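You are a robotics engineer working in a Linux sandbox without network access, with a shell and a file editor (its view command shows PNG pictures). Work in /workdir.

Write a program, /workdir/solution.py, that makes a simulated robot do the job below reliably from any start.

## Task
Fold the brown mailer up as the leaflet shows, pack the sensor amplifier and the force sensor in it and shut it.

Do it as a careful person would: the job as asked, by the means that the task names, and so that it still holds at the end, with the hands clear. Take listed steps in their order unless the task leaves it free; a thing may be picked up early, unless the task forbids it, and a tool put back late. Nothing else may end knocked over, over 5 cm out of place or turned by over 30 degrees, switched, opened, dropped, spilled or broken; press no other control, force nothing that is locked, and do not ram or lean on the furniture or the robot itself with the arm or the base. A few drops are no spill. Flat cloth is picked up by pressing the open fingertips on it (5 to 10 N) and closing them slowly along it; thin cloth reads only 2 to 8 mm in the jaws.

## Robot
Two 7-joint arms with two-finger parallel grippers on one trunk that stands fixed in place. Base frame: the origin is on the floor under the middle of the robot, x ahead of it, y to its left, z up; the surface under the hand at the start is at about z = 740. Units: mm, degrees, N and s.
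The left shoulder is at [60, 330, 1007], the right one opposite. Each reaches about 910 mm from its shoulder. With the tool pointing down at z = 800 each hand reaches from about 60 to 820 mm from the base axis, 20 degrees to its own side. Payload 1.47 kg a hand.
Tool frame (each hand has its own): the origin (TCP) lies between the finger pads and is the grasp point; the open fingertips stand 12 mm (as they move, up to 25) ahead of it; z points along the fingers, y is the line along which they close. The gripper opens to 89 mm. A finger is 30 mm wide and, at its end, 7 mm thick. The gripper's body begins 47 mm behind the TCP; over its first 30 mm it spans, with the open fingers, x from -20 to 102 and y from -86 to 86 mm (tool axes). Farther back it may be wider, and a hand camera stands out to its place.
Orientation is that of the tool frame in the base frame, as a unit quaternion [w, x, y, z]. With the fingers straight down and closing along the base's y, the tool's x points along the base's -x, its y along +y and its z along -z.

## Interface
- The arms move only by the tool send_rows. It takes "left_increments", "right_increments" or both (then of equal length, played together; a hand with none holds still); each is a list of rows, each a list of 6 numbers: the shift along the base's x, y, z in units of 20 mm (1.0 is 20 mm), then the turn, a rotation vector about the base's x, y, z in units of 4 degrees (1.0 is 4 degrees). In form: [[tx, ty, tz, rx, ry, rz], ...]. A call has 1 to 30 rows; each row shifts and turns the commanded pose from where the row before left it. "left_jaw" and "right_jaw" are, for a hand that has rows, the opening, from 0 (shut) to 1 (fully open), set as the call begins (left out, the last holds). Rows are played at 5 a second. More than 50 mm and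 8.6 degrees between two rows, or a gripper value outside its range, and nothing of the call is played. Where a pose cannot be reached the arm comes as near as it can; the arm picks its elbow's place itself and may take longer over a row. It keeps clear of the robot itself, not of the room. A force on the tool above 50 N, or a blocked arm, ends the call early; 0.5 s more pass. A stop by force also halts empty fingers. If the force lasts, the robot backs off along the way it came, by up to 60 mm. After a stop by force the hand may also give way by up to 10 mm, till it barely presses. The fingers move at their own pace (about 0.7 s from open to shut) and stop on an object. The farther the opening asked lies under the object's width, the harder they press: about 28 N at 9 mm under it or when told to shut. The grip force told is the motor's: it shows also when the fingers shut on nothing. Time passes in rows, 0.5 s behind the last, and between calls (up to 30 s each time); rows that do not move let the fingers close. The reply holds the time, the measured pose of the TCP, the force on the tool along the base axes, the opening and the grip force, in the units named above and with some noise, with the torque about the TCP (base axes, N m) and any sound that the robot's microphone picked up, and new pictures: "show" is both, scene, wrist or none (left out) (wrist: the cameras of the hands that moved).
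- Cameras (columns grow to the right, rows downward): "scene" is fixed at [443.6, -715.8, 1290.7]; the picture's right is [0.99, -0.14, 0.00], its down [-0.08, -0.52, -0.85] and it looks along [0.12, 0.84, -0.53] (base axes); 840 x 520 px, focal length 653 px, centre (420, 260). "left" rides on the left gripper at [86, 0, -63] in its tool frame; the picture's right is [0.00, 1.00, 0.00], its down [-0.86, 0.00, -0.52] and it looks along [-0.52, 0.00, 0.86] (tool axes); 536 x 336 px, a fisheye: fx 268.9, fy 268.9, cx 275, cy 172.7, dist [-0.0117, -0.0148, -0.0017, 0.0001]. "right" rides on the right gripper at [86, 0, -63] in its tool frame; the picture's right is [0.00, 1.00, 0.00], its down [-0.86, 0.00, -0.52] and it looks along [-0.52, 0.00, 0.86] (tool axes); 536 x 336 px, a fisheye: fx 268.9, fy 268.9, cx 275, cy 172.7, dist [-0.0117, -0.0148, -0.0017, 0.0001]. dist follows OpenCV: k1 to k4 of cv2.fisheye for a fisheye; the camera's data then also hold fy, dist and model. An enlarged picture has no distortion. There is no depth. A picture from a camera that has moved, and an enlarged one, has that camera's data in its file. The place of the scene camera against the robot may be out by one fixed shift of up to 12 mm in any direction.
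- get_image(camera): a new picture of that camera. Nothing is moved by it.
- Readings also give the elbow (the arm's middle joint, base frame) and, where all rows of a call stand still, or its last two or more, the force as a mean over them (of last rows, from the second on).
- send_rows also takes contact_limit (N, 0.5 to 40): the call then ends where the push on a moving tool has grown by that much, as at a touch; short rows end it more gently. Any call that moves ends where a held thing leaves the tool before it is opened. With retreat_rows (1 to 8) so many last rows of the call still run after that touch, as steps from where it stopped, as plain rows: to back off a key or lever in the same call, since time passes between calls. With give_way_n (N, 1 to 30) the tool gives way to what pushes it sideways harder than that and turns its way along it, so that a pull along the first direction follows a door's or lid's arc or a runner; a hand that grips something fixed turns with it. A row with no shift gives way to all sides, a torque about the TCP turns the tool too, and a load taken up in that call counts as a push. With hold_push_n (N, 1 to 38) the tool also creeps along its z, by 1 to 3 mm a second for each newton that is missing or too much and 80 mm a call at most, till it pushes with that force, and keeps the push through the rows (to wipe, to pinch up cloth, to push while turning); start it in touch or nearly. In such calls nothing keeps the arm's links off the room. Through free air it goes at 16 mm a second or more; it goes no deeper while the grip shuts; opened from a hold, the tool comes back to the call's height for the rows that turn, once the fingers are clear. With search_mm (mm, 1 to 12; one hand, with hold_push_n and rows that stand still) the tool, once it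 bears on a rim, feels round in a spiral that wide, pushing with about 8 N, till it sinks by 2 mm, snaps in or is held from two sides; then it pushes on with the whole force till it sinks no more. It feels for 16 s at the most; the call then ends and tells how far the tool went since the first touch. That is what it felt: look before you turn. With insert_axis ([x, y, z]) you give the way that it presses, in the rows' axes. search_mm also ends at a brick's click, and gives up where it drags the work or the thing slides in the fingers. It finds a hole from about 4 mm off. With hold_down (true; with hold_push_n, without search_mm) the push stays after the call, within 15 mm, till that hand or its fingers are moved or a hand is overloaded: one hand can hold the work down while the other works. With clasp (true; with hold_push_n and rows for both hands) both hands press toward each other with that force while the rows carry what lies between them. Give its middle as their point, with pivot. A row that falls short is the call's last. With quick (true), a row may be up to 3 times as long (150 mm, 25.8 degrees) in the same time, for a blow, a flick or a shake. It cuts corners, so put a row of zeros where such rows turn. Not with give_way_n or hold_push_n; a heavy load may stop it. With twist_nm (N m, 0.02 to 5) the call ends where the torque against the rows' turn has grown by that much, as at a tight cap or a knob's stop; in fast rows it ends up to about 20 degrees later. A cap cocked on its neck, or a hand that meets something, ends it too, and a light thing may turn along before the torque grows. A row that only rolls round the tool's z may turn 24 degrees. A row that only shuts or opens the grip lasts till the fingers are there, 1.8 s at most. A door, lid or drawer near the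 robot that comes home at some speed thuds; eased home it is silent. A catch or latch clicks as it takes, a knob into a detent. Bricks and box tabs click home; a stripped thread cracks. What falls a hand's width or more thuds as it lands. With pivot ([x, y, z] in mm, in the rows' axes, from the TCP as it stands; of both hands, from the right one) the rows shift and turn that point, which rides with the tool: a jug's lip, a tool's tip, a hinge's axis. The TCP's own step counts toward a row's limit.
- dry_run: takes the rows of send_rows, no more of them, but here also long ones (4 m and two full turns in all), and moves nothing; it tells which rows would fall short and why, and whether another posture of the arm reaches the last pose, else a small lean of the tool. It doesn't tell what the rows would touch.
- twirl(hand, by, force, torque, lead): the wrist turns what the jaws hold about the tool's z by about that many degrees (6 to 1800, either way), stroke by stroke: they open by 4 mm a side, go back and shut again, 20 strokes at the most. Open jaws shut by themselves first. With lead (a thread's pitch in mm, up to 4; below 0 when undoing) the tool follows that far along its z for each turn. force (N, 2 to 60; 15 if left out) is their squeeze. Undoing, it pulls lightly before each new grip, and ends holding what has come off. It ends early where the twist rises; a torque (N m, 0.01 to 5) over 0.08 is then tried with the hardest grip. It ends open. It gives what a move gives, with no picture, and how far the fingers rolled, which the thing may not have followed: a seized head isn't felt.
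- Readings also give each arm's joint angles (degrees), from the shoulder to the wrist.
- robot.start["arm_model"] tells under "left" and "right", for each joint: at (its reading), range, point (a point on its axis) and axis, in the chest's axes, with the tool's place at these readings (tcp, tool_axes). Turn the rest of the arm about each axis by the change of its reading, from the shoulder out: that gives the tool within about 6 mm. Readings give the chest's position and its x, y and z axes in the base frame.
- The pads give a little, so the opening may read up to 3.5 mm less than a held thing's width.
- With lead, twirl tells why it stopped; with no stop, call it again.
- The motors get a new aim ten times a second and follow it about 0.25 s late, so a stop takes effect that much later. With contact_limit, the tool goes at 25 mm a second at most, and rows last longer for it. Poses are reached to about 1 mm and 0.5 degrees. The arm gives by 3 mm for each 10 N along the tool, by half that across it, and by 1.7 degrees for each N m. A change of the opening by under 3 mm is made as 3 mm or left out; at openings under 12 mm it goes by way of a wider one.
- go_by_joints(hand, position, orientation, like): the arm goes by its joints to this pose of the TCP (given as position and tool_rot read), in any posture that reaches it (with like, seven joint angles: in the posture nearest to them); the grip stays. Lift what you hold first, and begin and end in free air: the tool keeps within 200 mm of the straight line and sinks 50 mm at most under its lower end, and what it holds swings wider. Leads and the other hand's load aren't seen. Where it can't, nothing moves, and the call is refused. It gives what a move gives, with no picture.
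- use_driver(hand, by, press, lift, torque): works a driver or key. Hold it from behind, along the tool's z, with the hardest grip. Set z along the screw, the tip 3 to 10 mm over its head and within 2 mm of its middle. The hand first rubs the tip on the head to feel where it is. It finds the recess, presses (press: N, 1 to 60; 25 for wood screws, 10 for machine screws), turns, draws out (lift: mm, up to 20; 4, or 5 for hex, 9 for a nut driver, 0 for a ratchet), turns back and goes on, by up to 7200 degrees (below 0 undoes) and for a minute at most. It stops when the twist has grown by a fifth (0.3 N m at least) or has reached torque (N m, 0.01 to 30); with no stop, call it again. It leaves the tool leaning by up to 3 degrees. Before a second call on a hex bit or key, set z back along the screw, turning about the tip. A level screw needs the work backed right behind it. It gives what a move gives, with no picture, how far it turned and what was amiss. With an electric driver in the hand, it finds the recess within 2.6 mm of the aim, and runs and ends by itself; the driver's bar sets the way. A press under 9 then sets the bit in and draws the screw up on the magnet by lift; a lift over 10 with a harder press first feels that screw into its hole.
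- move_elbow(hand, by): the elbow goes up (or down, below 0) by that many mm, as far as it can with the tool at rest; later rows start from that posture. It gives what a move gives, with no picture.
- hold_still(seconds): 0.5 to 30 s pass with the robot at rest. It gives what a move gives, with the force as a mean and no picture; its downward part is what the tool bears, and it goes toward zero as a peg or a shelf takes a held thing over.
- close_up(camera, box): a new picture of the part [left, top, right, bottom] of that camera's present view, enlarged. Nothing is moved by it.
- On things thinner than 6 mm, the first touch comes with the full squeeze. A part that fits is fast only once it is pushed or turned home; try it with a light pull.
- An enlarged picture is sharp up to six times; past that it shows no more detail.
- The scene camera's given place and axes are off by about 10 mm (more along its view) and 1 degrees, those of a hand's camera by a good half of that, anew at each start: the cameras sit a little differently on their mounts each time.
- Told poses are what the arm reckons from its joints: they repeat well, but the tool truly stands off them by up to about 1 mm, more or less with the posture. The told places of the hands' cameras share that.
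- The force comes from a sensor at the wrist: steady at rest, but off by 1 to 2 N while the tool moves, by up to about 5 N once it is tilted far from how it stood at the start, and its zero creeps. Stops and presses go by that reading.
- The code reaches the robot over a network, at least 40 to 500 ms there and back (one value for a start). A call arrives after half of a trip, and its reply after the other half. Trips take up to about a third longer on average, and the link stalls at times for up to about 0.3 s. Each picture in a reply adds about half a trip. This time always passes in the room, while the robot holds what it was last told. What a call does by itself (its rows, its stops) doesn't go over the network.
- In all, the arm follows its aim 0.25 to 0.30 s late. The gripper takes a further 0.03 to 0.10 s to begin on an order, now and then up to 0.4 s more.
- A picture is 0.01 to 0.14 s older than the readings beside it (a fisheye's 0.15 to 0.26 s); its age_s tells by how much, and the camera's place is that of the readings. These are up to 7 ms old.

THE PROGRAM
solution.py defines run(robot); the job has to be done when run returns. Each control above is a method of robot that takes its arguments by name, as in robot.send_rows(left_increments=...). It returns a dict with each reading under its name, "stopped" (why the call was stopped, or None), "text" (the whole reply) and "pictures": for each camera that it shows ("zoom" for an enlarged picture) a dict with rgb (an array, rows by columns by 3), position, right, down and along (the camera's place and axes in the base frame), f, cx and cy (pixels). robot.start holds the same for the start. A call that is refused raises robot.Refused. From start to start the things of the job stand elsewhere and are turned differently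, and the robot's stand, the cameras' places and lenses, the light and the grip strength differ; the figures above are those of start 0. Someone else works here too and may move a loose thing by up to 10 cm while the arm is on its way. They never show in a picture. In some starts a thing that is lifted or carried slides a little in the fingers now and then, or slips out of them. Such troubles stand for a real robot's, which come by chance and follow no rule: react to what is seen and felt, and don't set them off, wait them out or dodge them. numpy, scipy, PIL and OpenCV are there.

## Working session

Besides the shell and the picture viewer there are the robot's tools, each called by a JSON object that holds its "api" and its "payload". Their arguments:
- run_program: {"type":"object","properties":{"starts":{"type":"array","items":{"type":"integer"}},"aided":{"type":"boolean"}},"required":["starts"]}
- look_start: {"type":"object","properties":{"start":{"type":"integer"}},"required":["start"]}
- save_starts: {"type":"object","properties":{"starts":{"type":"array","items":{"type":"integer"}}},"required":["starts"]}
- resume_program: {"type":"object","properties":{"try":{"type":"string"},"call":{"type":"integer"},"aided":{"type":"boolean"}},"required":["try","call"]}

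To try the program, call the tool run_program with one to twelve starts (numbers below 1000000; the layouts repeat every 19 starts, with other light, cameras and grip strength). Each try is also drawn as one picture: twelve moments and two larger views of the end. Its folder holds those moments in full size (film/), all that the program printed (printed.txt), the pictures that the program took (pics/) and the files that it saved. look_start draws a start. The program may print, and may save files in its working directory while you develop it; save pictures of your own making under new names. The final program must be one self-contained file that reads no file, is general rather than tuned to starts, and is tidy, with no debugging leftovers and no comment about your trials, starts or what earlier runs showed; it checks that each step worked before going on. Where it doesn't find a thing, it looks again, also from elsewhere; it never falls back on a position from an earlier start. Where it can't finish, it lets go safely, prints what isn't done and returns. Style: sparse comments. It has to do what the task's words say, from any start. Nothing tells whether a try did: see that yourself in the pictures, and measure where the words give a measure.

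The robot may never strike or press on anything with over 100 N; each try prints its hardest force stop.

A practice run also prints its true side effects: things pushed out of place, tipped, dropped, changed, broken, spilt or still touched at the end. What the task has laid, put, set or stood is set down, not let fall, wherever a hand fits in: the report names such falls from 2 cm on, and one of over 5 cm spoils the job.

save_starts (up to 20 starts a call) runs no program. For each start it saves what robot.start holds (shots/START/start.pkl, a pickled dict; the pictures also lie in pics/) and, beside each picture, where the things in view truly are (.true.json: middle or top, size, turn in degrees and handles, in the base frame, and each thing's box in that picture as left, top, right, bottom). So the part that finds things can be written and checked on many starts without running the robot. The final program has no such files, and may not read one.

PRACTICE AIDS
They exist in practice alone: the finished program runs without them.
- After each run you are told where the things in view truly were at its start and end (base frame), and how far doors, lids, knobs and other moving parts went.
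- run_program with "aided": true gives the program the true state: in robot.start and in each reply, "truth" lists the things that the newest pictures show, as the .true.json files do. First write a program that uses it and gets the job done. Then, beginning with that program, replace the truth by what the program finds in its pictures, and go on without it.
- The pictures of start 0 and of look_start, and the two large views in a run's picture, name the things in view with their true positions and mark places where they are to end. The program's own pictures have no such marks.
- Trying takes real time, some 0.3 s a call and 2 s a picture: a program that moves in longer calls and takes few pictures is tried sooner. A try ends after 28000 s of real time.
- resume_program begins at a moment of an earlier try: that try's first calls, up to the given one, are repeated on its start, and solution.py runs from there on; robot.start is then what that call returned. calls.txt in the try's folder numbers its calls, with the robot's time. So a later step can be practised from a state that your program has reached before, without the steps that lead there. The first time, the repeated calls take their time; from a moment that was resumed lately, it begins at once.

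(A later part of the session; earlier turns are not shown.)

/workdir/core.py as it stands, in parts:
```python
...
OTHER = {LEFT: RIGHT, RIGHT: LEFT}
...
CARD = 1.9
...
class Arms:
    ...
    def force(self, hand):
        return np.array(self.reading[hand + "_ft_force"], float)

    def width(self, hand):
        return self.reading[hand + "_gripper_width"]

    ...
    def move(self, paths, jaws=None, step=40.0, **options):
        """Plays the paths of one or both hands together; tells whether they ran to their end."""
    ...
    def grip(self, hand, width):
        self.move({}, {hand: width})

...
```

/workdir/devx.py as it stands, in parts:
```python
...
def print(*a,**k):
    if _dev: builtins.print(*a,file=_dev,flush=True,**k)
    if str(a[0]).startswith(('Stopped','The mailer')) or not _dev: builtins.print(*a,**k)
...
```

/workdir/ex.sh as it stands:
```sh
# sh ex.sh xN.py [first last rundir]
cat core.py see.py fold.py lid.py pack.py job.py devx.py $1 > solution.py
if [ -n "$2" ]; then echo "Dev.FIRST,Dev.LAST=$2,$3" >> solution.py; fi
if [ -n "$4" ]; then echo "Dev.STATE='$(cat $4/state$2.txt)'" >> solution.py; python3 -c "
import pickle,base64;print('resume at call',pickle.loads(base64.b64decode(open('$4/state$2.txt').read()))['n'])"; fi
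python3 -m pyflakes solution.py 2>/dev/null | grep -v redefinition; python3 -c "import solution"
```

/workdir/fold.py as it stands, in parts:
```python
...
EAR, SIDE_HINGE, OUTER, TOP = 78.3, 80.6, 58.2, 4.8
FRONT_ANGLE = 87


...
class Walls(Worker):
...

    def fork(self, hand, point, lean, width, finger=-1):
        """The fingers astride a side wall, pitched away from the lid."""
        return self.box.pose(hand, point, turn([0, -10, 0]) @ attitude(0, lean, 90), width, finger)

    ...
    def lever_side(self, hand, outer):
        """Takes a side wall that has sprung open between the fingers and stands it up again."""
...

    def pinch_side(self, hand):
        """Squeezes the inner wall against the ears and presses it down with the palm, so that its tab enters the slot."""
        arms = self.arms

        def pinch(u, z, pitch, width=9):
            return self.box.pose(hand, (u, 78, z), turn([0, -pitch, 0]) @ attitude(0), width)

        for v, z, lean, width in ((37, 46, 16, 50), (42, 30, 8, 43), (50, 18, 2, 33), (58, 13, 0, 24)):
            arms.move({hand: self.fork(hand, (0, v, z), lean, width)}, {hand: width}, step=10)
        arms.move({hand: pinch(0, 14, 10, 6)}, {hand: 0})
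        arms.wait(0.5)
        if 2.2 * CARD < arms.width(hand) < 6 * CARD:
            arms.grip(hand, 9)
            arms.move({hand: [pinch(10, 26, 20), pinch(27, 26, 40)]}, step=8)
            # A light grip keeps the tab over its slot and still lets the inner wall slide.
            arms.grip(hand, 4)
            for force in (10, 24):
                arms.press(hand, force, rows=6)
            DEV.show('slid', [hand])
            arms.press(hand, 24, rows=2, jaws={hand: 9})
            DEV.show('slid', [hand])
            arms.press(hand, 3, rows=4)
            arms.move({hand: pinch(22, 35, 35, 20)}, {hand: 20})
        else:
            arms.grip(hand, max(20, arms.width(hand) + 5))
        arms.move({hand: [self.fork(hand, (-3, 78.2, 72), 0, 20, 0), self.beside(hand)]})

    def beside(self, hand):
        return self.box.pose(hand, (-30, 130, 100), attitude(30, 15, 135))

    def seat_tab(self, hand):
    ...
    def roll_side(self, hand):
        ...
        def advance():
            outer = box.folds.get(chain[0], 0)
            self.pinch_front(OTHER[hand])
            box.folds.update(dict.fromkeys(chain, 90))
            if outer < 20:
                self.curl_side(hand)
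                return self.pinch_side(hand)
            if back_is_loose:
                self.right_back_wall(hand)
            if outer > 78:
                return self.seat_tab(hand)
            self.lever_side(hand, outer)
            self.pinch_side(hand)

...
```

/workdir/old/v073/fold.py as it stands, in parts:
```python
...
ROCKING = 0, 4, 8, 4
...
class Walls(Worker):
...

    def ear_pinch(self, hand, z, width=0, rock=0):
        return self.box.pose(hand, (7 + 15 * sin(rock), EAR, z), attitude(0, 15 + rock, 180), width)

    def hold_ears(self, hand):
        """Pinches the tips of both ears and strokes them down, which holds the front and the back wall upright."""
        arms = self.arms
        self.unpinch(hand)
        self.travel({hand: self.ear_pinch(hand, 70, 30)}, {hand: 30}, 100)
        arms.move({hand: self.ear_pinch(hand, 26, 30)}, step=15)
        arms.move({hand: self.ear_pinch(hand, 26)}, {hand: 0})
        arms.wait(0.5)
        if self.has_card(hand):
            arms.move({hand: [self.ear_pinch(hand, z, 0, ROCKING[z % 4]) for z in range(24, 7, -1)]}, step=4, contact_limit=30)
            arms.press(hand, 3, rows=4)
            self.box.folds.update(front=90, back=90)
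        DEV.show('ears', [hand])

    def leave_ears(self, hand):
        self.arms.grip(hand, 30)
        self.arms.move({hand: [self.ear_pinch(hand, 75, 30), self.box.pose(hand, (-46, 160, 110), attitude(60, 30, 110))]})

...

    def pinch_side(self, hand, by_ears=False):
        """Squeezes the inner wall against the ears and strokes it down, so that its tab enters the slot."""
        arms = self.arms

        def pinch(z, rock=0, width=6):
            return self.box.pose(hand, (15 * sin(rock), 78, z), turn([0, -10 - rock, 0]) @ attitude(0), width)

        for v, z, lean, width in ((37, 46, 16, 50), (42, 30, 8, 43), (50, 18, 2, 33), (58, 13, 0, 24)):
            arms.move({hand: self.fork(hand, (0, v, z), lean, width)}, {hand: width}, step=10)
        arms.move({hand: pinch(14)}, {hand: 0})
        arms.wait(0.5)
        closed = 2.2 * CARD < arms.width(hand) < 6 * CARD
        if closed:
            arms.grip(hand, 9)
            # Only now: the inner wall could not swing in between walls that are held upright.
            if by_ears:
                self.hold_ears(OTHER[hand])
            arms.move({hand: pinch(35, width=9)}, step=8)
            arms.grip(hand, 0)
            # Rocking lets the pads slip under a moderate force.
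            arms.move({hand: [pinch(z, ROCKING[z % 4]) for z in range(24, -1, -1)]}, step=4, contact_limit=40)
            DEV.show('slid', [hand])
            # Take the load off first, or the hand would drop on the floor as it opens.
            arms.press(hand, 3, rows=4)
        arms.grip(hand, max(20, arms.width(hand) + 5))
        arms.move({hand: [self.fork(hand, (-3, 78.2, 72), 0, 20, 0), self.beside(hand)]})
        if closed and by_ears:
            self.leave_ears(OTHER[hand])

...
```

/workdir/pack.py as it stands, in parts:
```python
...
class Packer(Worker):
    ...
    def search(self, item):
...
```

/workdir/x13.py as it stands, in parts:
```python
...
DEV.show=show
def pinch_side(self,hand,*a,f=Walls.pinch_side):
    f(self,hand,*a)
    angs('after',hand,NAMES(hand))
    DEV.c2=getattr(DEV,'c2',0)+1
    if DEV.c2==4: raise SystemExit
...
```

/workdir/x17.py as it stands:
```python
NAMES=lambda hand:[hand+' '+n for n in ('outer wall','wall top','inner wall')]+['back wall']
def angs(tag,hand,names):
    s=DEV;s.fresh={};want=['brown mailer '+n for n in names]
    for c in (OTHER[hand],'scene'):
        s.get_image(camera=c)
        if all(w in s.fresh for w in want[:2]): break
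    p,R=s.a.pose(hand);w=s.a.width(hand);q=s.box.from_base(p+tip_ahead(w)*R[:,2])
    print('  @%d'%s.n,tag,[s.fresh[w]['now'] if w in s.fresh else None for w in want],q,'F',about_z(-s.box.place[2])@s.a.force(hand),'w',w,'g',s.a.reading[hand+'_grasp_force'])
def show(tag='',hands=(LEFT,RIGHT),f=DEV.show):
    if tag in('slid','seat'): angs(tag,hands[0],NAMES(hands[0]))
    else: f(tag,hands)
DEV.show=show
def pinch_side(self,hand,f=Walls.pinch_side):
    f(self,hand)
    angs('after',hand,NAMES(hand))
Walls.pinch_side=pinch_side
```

```bash
cd /workdir; for d in runs/076*; do echo "---- $d"; sed -n '/^== 3/,$p' $d/dev.txt | grep -E "@|click|Stopp|!!|gap #" | cut -c1-130; done
```

```text
---- runs/076_start107
  @273 slid [89.9, 66.8, 113.3, 80.1] [ 24.3 -74.7  18.2] F [-11.   -6.2  24. ] w 7.2 g 6.6
  @275 slid [89.7, 68.1, 109.5, 80.1] [ 24.5 -74.2  17.7] F [-8.4 -4.1 22.2] w 9.2 g 0.1
  @279 after [50.5, 44.6, 66.4, 79.7] [ -27.4 -130.9  100.2] F [-0.5  0.4 -0.4] w 20.0 g 0.0
  @301 slid [90.1, 87.1, 93.3, 81.3] [ 27.7 -77.7  22. ] F [-5.1 -7.7 24.1] w 6.8 g 5.8
  #302 heard: click
  @303 slid [90.5, 87.4, 91.9, 81.5] [ 27.5 -76.2  21.1] F [-4.5 -6.8 23.4] w 9.2 g 1.1
  @307 after [89.5, 87.1, 92.2, 87.8] [ -31.  -130.9   99.4] F [-0.9  0.3 -0.5] w 19.6 g 0.0
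  #336 heard: click
  @338 slid [90.4, 95.2, 85.2, None] [26.9 77.7 21.5] F [-4.9  9.1 23.8] w 6.8 g 5.5
  @340 slid [90.4, 95.2, 84.6, None] [26.9 76.5 20.6] F [-3.5  8.  23.5] w 8.8 g 0.1
  @344 after [89.5, 95.2, None, 89.1] [-29.7 129.7 100.4] F [0.3 0.1 0.1] w 19.6 g 0.0
---- runs/076_start114
  @253 slid [90.4, 70.2, 110.0, 78.8] [ 27.1 -78.2  23.3] F [-5.7 -5.8 23.1] w 6.7 g 6.9
  @255 slid [90.4, 72.4, 104.9, 78.9] [ 27.  -76.9  22. ] F [-4.2 -5.  22.7] w 8.9 g 1.2
  @259 after [51.3, 40.0, 67.5, 78.4] [ -31.7 -130.6   98.6] F [-0.3 -0.4 -0.8] w 20.4 g 0.1
  @281 slid [90.4, 76.2, 104.1, 79.6] [ 27.3 -77.1  22.9] F [-5.8 -6.8 23.8] w 6.7 g 6.3
  @283 slid [90.5, 79.5, 99.7, 79.8] [ 27.  -76.   21.5] F [-4.7 -6.6 24. ] w 8.9 g 1.3
  @287 after [51.4, 42.6, 68.6, 79.8] [ -30.5 -129.9   99.6] F [-0.1 -0.1 -0.5] w 20.4 g 0.0
  @309 slid [90.4, 77.4, 102.9, 79.8] [ 26.7 -77.4  23.2] F [-4.8 -7.3 23.8] w 6.7 g 6.6
  @311 slid [90.5, 80.5, 98.7, 80.0] [ 26.6 -76.3  22. ] F [-2.4 -5.5 20.9] w 8.9 g 0.8
  @315 after [51.2, 43.0, 68.2, 79.7] [ -30.4 -130.1   99.6] F [ 0.  -0.2 -0.8] w 19.7 g 0.0
  @337 slid [90.3, 82.4, 98.0, 80.5] [ 26.8 -77.5  23.1] F [-4.9 -6.9 23.2] w 6.7 g 6.6
  @339 slid [90.5, 84.9, 94.4, 80.9] [ 26.3 -76.   21.7] F [-3.2 -6.1 23. ] w 9.1 g 1.2
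  @343 after [89.5, 79.4, 99.8, 81.2] [ -30.8 -129.8   99. ] F [-0.6 -0.  -0.7] w 19.7 g 0.0
  #354 heard: click
  @355 seat [90.5, 96.4, 83.9, 89.9] [ -2.3 -66.9  49.5] F [-2.5 -2.7 13.8] w 0.0 g 23.0
  #384 heard: click
  @386 slid [90.4, 95.1, 85.3, None] [28.4 78.1 21.9] F [-6.1  8.1 23.4] w 6.7 g 6.3
  @388 slid [90.5, 95.2, 84.1, None] [28.4 77.  21. ] F [-4.   7.8 22.9] w 8.9 g 1.2
  @392 after [89.5, 95.1, None, 89.1] [-30.2 130.7  98.8] F [-0.2 -0.3 -0.4] w 19.7 g 0.1
---- runs/076_start130
  @261 slid [90.4, 83.9, 96.5, 80.8] [ 27.8 -77.8  22.5] F [-3.6 -8.  23.4] w 6.7 g 8.5
  @263 slid [90.5, 86.4, 92.9, 81.1] [ 27.5 -76.5  21. ] F [-3.  -6.5 21.7] w 8.4 g 1.1
  #264 heard: click
  @267 after [89.5, 87.0, 92.3, 87.8] [ -29.9 -130.    99.6] F [0.1 0.4 0.4] w 19.9 g 0.1
  #297 heard: click
  @298 slid [90.4, 95.0, 85.4, 88.4] [27.9 78.4 23. ] F [-4.8  9.6 24.3] w 6.7 g 9.6
  @300 slid [90.5, 95.1, 84.2, 88.4] [27.8 76.9 21.4] F [-4.2  7.2 22.2] w 8.4 g 1.2
  @304 after [89.5, 95.0, 84.2, 89.2] [-29.5 131.5  99. ] F [0.8 0.1 1.1] w 20.4 g 0.1
---- runs/076_start131
  @254 slid [90.0, 85.0, 95.4, 80.7] [ 27.2 -77.5  22.7] F [-3.  -6.5 24.6] w 6.9 g 7.3
  @256 slid [90.4, 85.5, 93.8, 80.9] [ 26.8 -76.   21.9] F [-2.3 -5.  22.2] w 8.4 g 0.9
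  @260 after [89.5, 81.8, 97.4, 81.0] [ -30.  -129.7  100.2] F [0.2 0.  0. ] w 20.4 g 0.1
  #271 heard: click
  @272 seat [90.4, 96.4, 84.0, 90.0] [ -2.4 -66.6  50. ] F [-2.5 -2.3 14.2] w 0.0 g 20.7
  #301 heard: click
  @303 slid [90.4, 95.1, 85.4, None] [27.3 77.6 22.8] F [-4.9  5.2 23.3] w 6.9 g 7.5
  @305 slid [90.4, 95.1, 84.2, None] [27.  76.6 21.3] F [-4.5  4.9 22. ] w 8.4 g 0.7
  @309 after [89.5, 95.0, None, 89.3] [-30.5 129.7  98.8] F [ 0.5 -0.4  0. ] w 20.0 g 0.1
---- runs/076_start132
  @267 slid [90.4, 85.0, 95.5, 81.0] [ 27.7 -77.9  22.5] F [-3.1 -7.8 23.4] w 6.8 g 7.5
  #268 heard: click
  @269 slid [90.5, 87.4, 91.9, 81.4] [ 27.  -76.5  20.8] F [-3.3 -7.5 23.8] w 8.3 g 0.8
  @273 after [89.5, 87.0, 92.3, 87.7] [ -30.  -130.2   98.9] F [-0.3 -0.5  0. ] w 20.4 g 0.1
  #302 heard: click
  @304 slid [90.4, 95.2, 85.2, None] [28.3 77.1 21.8] F [-5.6  9.3 23.7] w 6.8 g 7.1
  @306 slid [90.4, 95.2, 84.9, None] [27.9 76.  20.8] F [-3.4  8.6 21.9] w 8.8 g 0.1
  @310 after [89.5, 94.8, 84.4, 89.2] [-31.8 131.5  96.9] F [ 0.1 -0.5 -1.2] w 19.6 g 0.0
---- runs/076_start133
  @267 slid [90.4, 80.8, 99.6, 80.2] [ 27.2 -77.9  23. ] F [-4.9 -6.9 24.6] w 6.7 g 8.6
  @269 slid [90.5, 83.7, 95.6, 80.5] [ 26.6 -77.   21.1] F [-3.7 -5.5 20.8] w 8.4 g 0.8
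  @273 after [89.6, 78.0, 101.1, 80.8] [ -30.4 -129.7   99. ] F [-0.3  0.5 -0.1] w 19.9 g 0.1
  #284 heard: click
  @285 seat [90.4, 96.4, 84.0, 89.1] [ -2.8 -66.3  49.2] F [-3.4 -1.2 13.5] w 0.0 g 22.2
  @314 after [None, None, None, 89.1] [-30.4 130.   98.8] F [-1.1 -0.8 -0.2] w 19.9 g 0.1
  #335 heard: click
  @337 slid [90.4, 95.0, 85.4, 88.9] [28.4 77.6 21.9] F [-5.4  7.2 23.5] w 6.7 g 6.6
  @339 slid [90.4, 95.1, 84.2, 89.0] [27.9 76.1 20.5] F [-3.9  5.7 20.9] w 8.7 g 1.3
  @343 after [89.5, 95.0, None, 89.3] [-30.1 130.7  98.8] F [-0.4 -0.2 -0.7] w 20.4 g 0.1
---- runs/076_start134
  @216 slid [90.2, 86.8, 93.6, 81.2] [ 27.4 -77.9  22.9] F [-5.4 -7.2 24.6] w 6.7 g 6.3
  #217 heard: click
  @218 slid [90.5, 87.3, 91.9, 81.6] [ 27.  -76.5  21.5] F [-3.7 -4.8 21.4] w 8.7 g 0.8
  @222 after [89.5, 87.3, 92.0, 87.8] [ -30.1 -129.8   99.9] F [-1.   0.4  0.5] w 19.7 g 0.0
  #251 heard: click
  @253 slid [90.4, 95.1, 85.4, None] [28.8 77.2 22.2] F [-4.4 10.2 24.1] w 6.7 g 7.7
  @255 slid [90.5, 95.1, 84.2, None] [28.3 76.  20.8] F [-3.4  9.  22.6] w 8.7 g 0.5
  @259 after [89.5, 95.1, 84.2, 89.2] [-30.5 130.4  97.5] F [-0.1  0.1 -0.7] w 20.3 g 0.1
---- runs/076_start135
  @263 slid [90.4, 83.8, 96.6, 80.7] [ 28.  -77.6  22.6] F [-4.4 -6.7 23.7] w 6.8 g 7.9
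  @265 slid [90.5, 85.1, 94.1, 81.0] [ 27.4 -76.5  21.2] F [-2.6 -5.5 22.3] w 8.4 g 0.6
  @269 after [89.5, 81.4, 97.8, 81.2] [ -30.7 -130.    99.1] F [ 0.2 -0.2  0.4] w 20.1 g 0.0
  #280 heard: click
  @281 seat [90.5, 96.3, 84.1, 89.9] [ -2.4 -66.   49.5] F [-3.2 -2.7 14.4] w 0.0 g 21.5
  #310 heard: click
  @312 slid [90.4, 95.0, 85.4, None] [28.3 77.9 22.8] F [-6.6  9.7 24.2] w 6.8 g 7.2
  @314 slid [90.5, 95.0, 84.2, None] [27.7 76.6 21.2] F [-4.   7.7 21.7] w 8.7 g 0.8
  @318 after [89.5, 95.0, None, 89.3] [-31.1 130.   99.4] F [-1.8 -0.3 -0.2] w 19.5 g 0.1
```

```bash
cd /workdir && python3 - <<'E'
s=open('fold.py').read()
o=open('old/v073/fold.py').read()
ears=o[o.index("    def ear_pinch("):o.index("    def fork(self")]
s=s.replace("    def fork(self",ears+"    def fork(self",1)
s=s.replace("FRONT_ANGLE = 87\n","FRONT_ANGLE = 87\n")
s=s.replace("""            arms.move({hand: [self.ear_pinch(hand, z, 0, ROCKING[z % 4]) for z in range(24, 7, -1)]}, step=4, contact_limit=30)
""","""            # Rocking lets the pads slip under a moderate force.
            arms.move({hand: [self.ear_pinch(hand, z, 0, (0, 4, 8, 4)[z % 4]) for z in range(24, 7, -1)]}, step=4, contact_limit=30)
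""")
s=s.replace("    def pinch_side(self, hand):","    def pinch_side(self, hand, by_ears=False):")
s=s.replace("""        if 2.2 * CARD < arms.width(hand) < 6 * CARD:
            arms.grip(hand, 9)
            arms.move({hand: [pinch(10, 26, 20), pinch(27, 26, 40)]}, step=8)
""","""        closed = 2.2 * CARD < arms.width(hand) < 6 * CARD
        if closed:
            arms.grip(hand, 9)
            # Only now: the inner wall could not swing in between walls that are held upright.
            if by_ears:
                self.hold_ears(OTHER[hand])
            arms.move({hand: [pinch(10, 21, 18), pinch(27, 20, 33)]}, step=8)
""")
s=s.replace("pinch(22, 35, 35, 20)","pinch(22, 30, 29, 20)")
s=s.replace("""        arms.move({hand: [self.fork(hand, (-3, 78.2, 72), 0, 20, 0), self.beside(hand)]})

""","""        arms.move({hand: [self.fork(hand, (-3, 78.2, 72), 0, 20, 0), self.beside(hand)]})
        if closed and by_ears:
            self.leave_ears(OTHER[hand])

""")
s=s.replace("""            self.lever_side(hand, outer)
            self.pinch_side(hand)""","""            self.lever_side(hand, outer)
            self.pinch_side(hand, back_is_loose)""")
open('fold.py','w').write(s)
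x=open('x17.py').read().replace("def pinch_side(self,hand,f=","def pinch_side(self,hand,*a,f=").replace("f(self,hand)","f(self,hand,*a)")
open('x17.py','w').write(x)
E
sed -n '/def ear_pinch/,/def fork/p;/def pinch_side/,/def beside/p' fold.py; sed -n '/^== 3/,$p' runs/076_start133/dev.txt | cut -c1-170 | sed -n '14,28p'; sh ex.sh x17.py 3 3 runs/076_start114
```

```text
    def ear_pinch(self, hand, z, width=0, rock=0):
        return self.box.pose(hand, (7 + 15 * sin(rock), EAR, z), attitude(0, 15 + rock, 180), width)

    def hold_ears(self, hand):
        """Pinches the tips of both ears and strokes them down, which holds the front and the back wall upright."""
        arms = self.arms
        self.unpinch(hand)
        self.travel({hand: self.ear_pinch(hand, 70, 30)}, {hand: 30}, 100)
        arms.move({hand: self.ear_pinch(hand, 26, 30)}, step=15)
        arms.move({hand: self.ear_pinch(hand, 26)}, {hand: 0})
        arms.wait(0.5)
        if self.has_card(hand):
            # Rocking lets the pads slip under a moderate force.
            arms.move({hand: [self.ear_pinch(hand, z, 0, (0, 4, 8, 4)[z % 4]) for z in range(24, 7, -1)]}, step=4, contact_limit=30)
            arms.press(hand, 3, rows=4)
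            self.box.folds.update(front=90, back=90)
        DEV.show('ears', [hand])

    def leave_ears(self, hand):
        self.arms.grip(hand, 30)
        self.arms.move({hand: [self.ear_pinch(hand, 75, 30), self.box.pose(hand, (-46, 160, 110), attitude(60, 30, 110))]})

    def fork(self, hand, point, lean, width, finger=-1):
    def pinch_side(self, hand, by_ears=False):
        """Squeezes the inner wall against the ears and presses it down with the palm, so that its tab enters the slot."""
        arms = self.arms

        def pinch(u, z, pitch, width=9):
            return self.box.pose(hand, (u, 78, z), turn([0, -pitch, 0]) @ attitude(0), width)

        for v, z, lean, width in ((37, 46, 16, 50), (42, 30, 8, 43), (50, 18, 2, 33), (58, 13, 0, 24)):
            arms.move({hand: self.fork(hand, (0, v, z), lean, width)}, {hand: width}, step=10)
        arms.move({hand: pinch(0, 14, 10, 6)}, {hand: 0})
        arms.wait(0.5)
        closed = 2.2 * CARD < arms.width(hand) < 6 * CARD
        if closed:
            arms.grip(hand, 9)
            # Only now: the inner wall could not swing in between walls that are held upright.
            if by_ears:
                self.hold_ears(OTHER[hand])
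            arms.move({hand: [pinch(10, 21, 18), pinch(27, 20, 33)]}, step=8)
            # A light grip keeps the tab over its slot and still lets the inner wall slide.
            arms.grip(hand, 4)
            for force in (10, 24):
                arms.press(hand, force, rows=6)
            DEV.show('slid', [hand])
            arms.press(hand, 24, rows=2, jaws={hand: 9})
            DEV.show('slid', [hand])
            arms.press(hand, 3, rows=4)
            arms.move({hand: pinch(22, 30, 29, 20)}, {hand: 20})
        else:
            arms.grip(hand, max(20, arms.width(hand) + 5))
        arms.move({hand: [self.fork(hand, (-3, 78.2, 72), 0, 20, 0), self.beside(hand)]})
        if closed and by_ears:
            self.leave_ears(OTHER[hand])

    def beside(self, hand):
#296 [470.2 -81.7  -0.9] err [ 1.1 -0.6  0.1] q1.03 back 90/89 lid 0/0
     Router 90
  @314 after [None, None, None, 89.1] [-30.4 130.   98.8] F [-1.1 -0.8 -0.2] w 19.9 g 0.1
    other folds [('left outer', 94, 3), ('left top', 90, 88), ('left inner', 90, 90), ('back', 90, 91), ('lid', 1, 0)] [80.1 84.3]
#317 [473.4 -81.7  -1.2] err [ 0.4 -0.6 -0.3] q0.84 left outer 3 left top 88 left inner 90 back 91/89 lid 0/-0
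  #335 heard: click
  @337 slid [90.4, 95.0, 85.4, 88.9] [28.4 77.6 21.9] F [-5.4  7.2 23.5] w 6.7 g 6.6
  @339 slid [90.4, 95.1, 84.2, 89.0] [27.9 76.1 20.5] F [-3.9  5.7 20.9] w 8.7 g 1.3
  @343 after [89.5, 95.0, None, 89.3] [-30.1 130.7  98.8] F [-0.4 -0.2 -0.7] w 20.4 g 0.1
#346 [472.  -82.9  -1.6] err [-1.5 -0.8  0.2] q0.97 left outer 88 lid 5/-0
     Lfe 89 Ltop 95 back 89 front 89
The mailer is folded, packed and shut.
resume at call 224
```

{"api": "resume_program", "payload": {"try": "076_start114", "call": 224, "aided": true}}

```text
start 114: the program ran to its end; ended at 655 s after 154 calls; force stops 0; side effects: none; picture: runs/077_start114/film.png
truly, at the start (base frame, mm): brown mailer middle [522.0, -78.0, 741.0], turned -71.0 degrees; sensor amplifier middle [643.0, 229.0, 748.0], turned -108.0 degrees; brown mailer inside top [526.0, -76.0, 742.0], turned -71.0 degrees; force sensor middle [613.0, -271.0, 750.0], turned 84.0 degrees; brown mailer right front ear middle [486.0, -194.0, 741.0], turned to -0.0 degrees (shut 90.0, open 0.0); brown mailer front wall middle [452.0, -102.0, 741.0], turned to -0.0 degrees (shut 90.0, open 0.0); brown mailer right outer wall middle [559.0, -181.0, 741.0], turned to -0.0 degrees (shut 90.0, open 0.0); brown mailer right wall top middle [569.0, -211.0, 741.0], turned to -0.0 degrees (shut 90.0, open 0.0); brown mailer right inner wall middle [579.0, -240.0, 741.0], turned to -0.0 degrees (shut 90.0, open 0.0); brown mailer left inner wall middle [465.0, 85.0, 741.0], turned to -0.0 degrees (shut 90.0, open 0.0); brown mailer left front ear middle [421.0, -9.0, 741.0], turned to -0.0 degrees (shut 90.0, open 0.0); brown mailer left wall top middle [476.0, 56.0, 741.0], turned to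 -0.0 degrees (shut 90.0, open 0.0); brown mailer right back ear middle [624.0, -146.0, 741.0], turned to 0.0 degrees (shut 90.0, open 0.0); brown mailer left outer wall middle [486.0, 26.0, 741.0], turned to -0.0 degrees (shut 90.0, open 0.0); brown mailer back wall middle [593.0, -53.0, 741.0], turned to 0.0 degrees (shut 90.0, open 0.0); brown mailer left back ear middle [559.0, 39.0, 741.0], turned to 0.0 degrees (shut 90.0, open 0.0)
truly, at the end (base frame, mm): brown mailer middle [461.0, -83.0, 741.0], turned -90.0 degrees; sensor amplifier middle [431.0, 336.0, 748.0], turned -180.0 degrees; brown mailer inside top [465.0, -83.0, 742.0], turned -90.0 degrees; force sensor middle [641.0, -290.0, 749.0], turned 78.0 degrees; brown mailer left lid wing middle [508.0, 11.0, 844.0], turned to -0.0 degrees (shut 90.0, open 0.0); brown mailer right lid wing middle [507.0, -177.0, 844.0], turned to 1.2 degrees (shut 90.0, open 0.0); brown mailer right wall top middle [460.0, -161.0, 799.0], turned to 94.7 degrees (shut 90.0, open 0.0); brown mailer left wall top middle [461.0, -4.0, 799.0], turned to 94.9 degrees (shut 90.0, open 0.0); brown mailer right outer wall middle [460.0, -164.0, 770.0], turned to 89.5 degrees (shut 90.0, open 0.0); brown mailer right inner wall middle [460.0, -158.0, 770.0], turned to 84.6 degrees (shut 90.0, open 0.0); brown mailer left outer wall middle [461.0, -2.0, 770.0], turned to 89.5 degrees (shut 90.0, open 0.0); brown mailer right back ear middle [487.0, -161.0, 768.0], turned to 89.4 degrees (shut 90.0, open 0.0); brown mailer left inner wall middle [461.0, -7.0, 770.0], turned to 84.3 degrees (shut 90.0, open 0.0); brown mailer left back ear middle [487.0, -4.0, 768.0], turned to 89.4 degrees (shut 90.0, open 0.0); brown mailer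 left front ear middle [434.0, -4.0, 769.0], turned to 89.4 degrees (shut 90.0, open 0.0); brown mailer tuck flap middle [508.0, -83.0, 915.0], turned to 0.4 degrees (shut 90.0, open 0.0)
truly, parts that move: brown mailer right front ear turns from 90 (shut) to 0 (open) degrees: -0 at the start, -3.9 to 145.7 on the way, 89.4 at the end; brown mailer front wall turns from 90 (shut) to 0 (open) degrees: -0 at the start, -32.7 to 141.2 on the way, 89 at the end; brown mailer right outer wall turns from 90 (shut) to 0 (open) degrees: -0 at the start, -3.4 to 90.5 on the way, 89.5 at the end; brown mailer right wall top turns from 90 (shut) to 0 (open) degrees: -0 at the start, -0.1 to 95.1 on the way, 94.7 at the end; brown mailer right inner wall turns from 90 (shut) to 0 (open) degrees: -0 at the start, -0.1 to 118.2 on the way, 84.6 at the end; brown mailer left inner wall turns from 90 (shut) to 0 (open) degrees: -0 at the start, -0 to 105.7 on the way, 84.3 at the end; brown mailer left front ear turns from 90 (shut) to 0 (open) degrees: -0 at the start, -4.1 to 146.9 on the way, 89.4 at the end; brown mailer left wall top turns from 90 (shut) to 0 (open) degrees: -0 at the start, -0 to 103.6 on the way, 94.9 at the end
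The mailer is folded, packed and shut.
```

```bash
cd /workdir; cat runs/077*/dev.txt | cut -c1-170 | grep -v "left the tool"
```

```text
== 3 roll_sides #224 t413 gap 999 slack 999
#230 [468.4 -78.2  -0.3] err [-0.6  0.7 -0.3] q1.02 back 84/83 lid -1/-0
     Lbe 80 Lfe 84 Rbe 80 Rfe 83 Rwing 2 front 87
#233 [468.4 -78.2  -0.3] err [-0.5  0.7 -0.3] q1.02 back 84/83 lid -1/-0
  @253 slid [90.2, 70.1, 110.1, 78.8] [ 27.6 -77.5  15.4] F [-5.1 -6.1 23.1] w 6.7 g 6.8
  @255 slid [90.5, 72.5, 105.2, 78.9] [ 26.9 -76.4  14.1] F [-5.7 -6.1 23.7] w 8.4 g 1.3
  @259 after [51.0, 39.9, 68.0, 78.6] [ -30.5 -129.9   99.2] F [-0.4 -0.4 -0.9] w 20.4 g 0.0
    other folds [('right outer', 85, 50), ('right top', 90, 84), ('right inner', 90, 87), ('back', 79, 79), ('lid', -2, -2)] [62.  26.5 78.2]
#262 [468.8 -78.4  -0.4] err [-0.3  0.5 -0.2] q0.78 right outer 50 right top 84/40 right inner 87/68 back 79/78 lid -2/-1
   ears L [ 9.1 77.8 18. ] F[1. 1. 3.4] w1.9
  @289 slid [90.4, 63.0, 116.9, 87.4] [ 27.5 -77.7  16.2] F [-6.4 -8.7 23.9] w 6.7 g 11.2
  @291 slid [90.5, 63.7, 114.0, 87.4] [ 26.6 -76.5  14.6] F [-4.1 -8.5 22.5] w 8.4 g 0.6
  @297 after [51.4, 39.9, 70.4, None] [ -29.9 -129.9   98.7] F [-0.1 -0.2 -0.4] w 19.9 g 0.0
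    other folds [('right outer', 93, 51), ('right top', 90, 88), ('right inner', 90, 90), ('back', 79, 79), ('lid', 5, 5)] [61.5 34.7 75.5]
#300 [463.6 -79.4  -0.7] err [-5.7  1.2 -0.5] q0.75 right outer 51/51 right top 88/40 right inner 90/70 back 79 lid 5
     Rbe 82
   ears L [ 8.7 77.6 18.1] F[1.2 1.2 3.6] w1.9
  @330 slid [90.3, 69.2, 110.9, 87.6] [ 26.1 -78.3  15.8] F [-8.  -9.8 24.5] w 6.7 g 7.1
  #331 heard: click
  @332 slid [90.4, 95.1, 84.4, 87.6] [ 25.8 -76.9  13.2] F [-5.2 -5.7 21.4] w 9.6 g 1.6
  @338 after [89.6, 94.9, 84.4, None] [ -28.6 -130.5   98.8] F [ 0.1  0.4 -0.6] w 19.9 g 0.0
#341 [462.4 -81.5  -0.4] err [-0.3  0.5 -0.2] q0.83 right outer 89/90 lid 0
     Rbe 89 Rfe 89 Rinner 84 Rtop 95
#347 [461.3 -83.7  -0.4] err [-0.6 -1.6 -0.4] q1.02 back 92/88 lid 1/0
     Router 90 front 91
  #365 heard: click
  @367 slid [90.4, 95.0, 85.5, 88.9] [28.6 78.1 14.2] F [-5.3  9.2 24.7] w 6.7 g 6.2
  @369 slid [90.5, 95.0, 84.3, 88.9] [28.1 76.8 13.2] F [-3.9  7.3 21.8] w 8.9 g 1.0
  @373 after [89.5, 94.9, 84.3, 89.1] [-29.8 130.6  98.4] F [ 0.  -0.3  0. ] w 19.7 g 0.0
#376 [459.2 -83.5  -0.2] err [-2.6 -0.9  0.2] q0.97 left outer 89 lid 4/0
     Lfe 89 Ltop 95 back 89 front 89
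The mailer is folded, packed and shut.
```

```bash
cd /workdir && for d in runs/074* runs/076*; do python3 - $d <<'E'
import sys,json,re
d=sys.argv[1]
t=open(d+'/dev.txt').read()
n3=int(re.search(r'== 3 \S+ #(\d+)',t).group(1))
m=re.search(r'[@#](\d+) (slid|pinched) (\[.*?\])',t)
L=[json.loads(l) for l in open(d+'/log.txt')]
e=[l['angles'] for l in L if l['n']<int(m.group(1))]
last={}
for a in e: last.update(a)
print(d[5:],'Rbe',last.get('right back ear'),'Rfe',last.get('right front ear'),'back before',last.get('back'),m.group(3))
E
done
```

```text
074_start107 Rbe 81.6 Rfe 80.1 back before 83.3 [89.9, 73.5, 106.7, 79.9, 86.9]
074_start114 Rbe 82.2 Rfe 81.9 back before 83.2 [90.0, 72.0, 108.3, 80.2, 87.0]
074_start117 Rbe 83.0 Rfe 83.2 back before 83.4 [90.0, 73.3, 107.0, 81.2, 86.8]
074_start36 Rbe 80.5 Rfe 81.6 back before 83.2 [90.1, 71.7, 108.5, 79.1, 86.9]
076_start107 Rbe 81.8 Rfe 81.3 back before 83.3 [89.9, 66.8, 113.3, 80.1]
076_start114 Rbe 80.2 Rfe 82.6 back before 83.4 [90.4, 70.2, 110.0, 78.8]
076_start130 Rbe 81.8 Rfe 81.3 back before 83.6 [90.4, 83.9, 96.5, 80.8]
076_start131 Rbe 82.1 Rfe 80.7 back before 83.6 [90.0, 85.0, 95.4, 80.7]
076_start132 Rbe 82.9 Rfe 80.7 back before 83.6 [90.4, 85.0, 95.5, 81.0]
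076_start133 Rbe 83.1 Rfe 81.4 back before 83.6 [90.4, 80.8, 99.6, 80.2]
076_start134 Rbe 83.2 Rfe 81.7 back before 83.5 [90.2, 86.8, 93.6, 81.2]
076_start135 Rbe 82.0 Rfe 81.2 back before 83.6 [90.4, 83.8, 96.6, 80.7]
```

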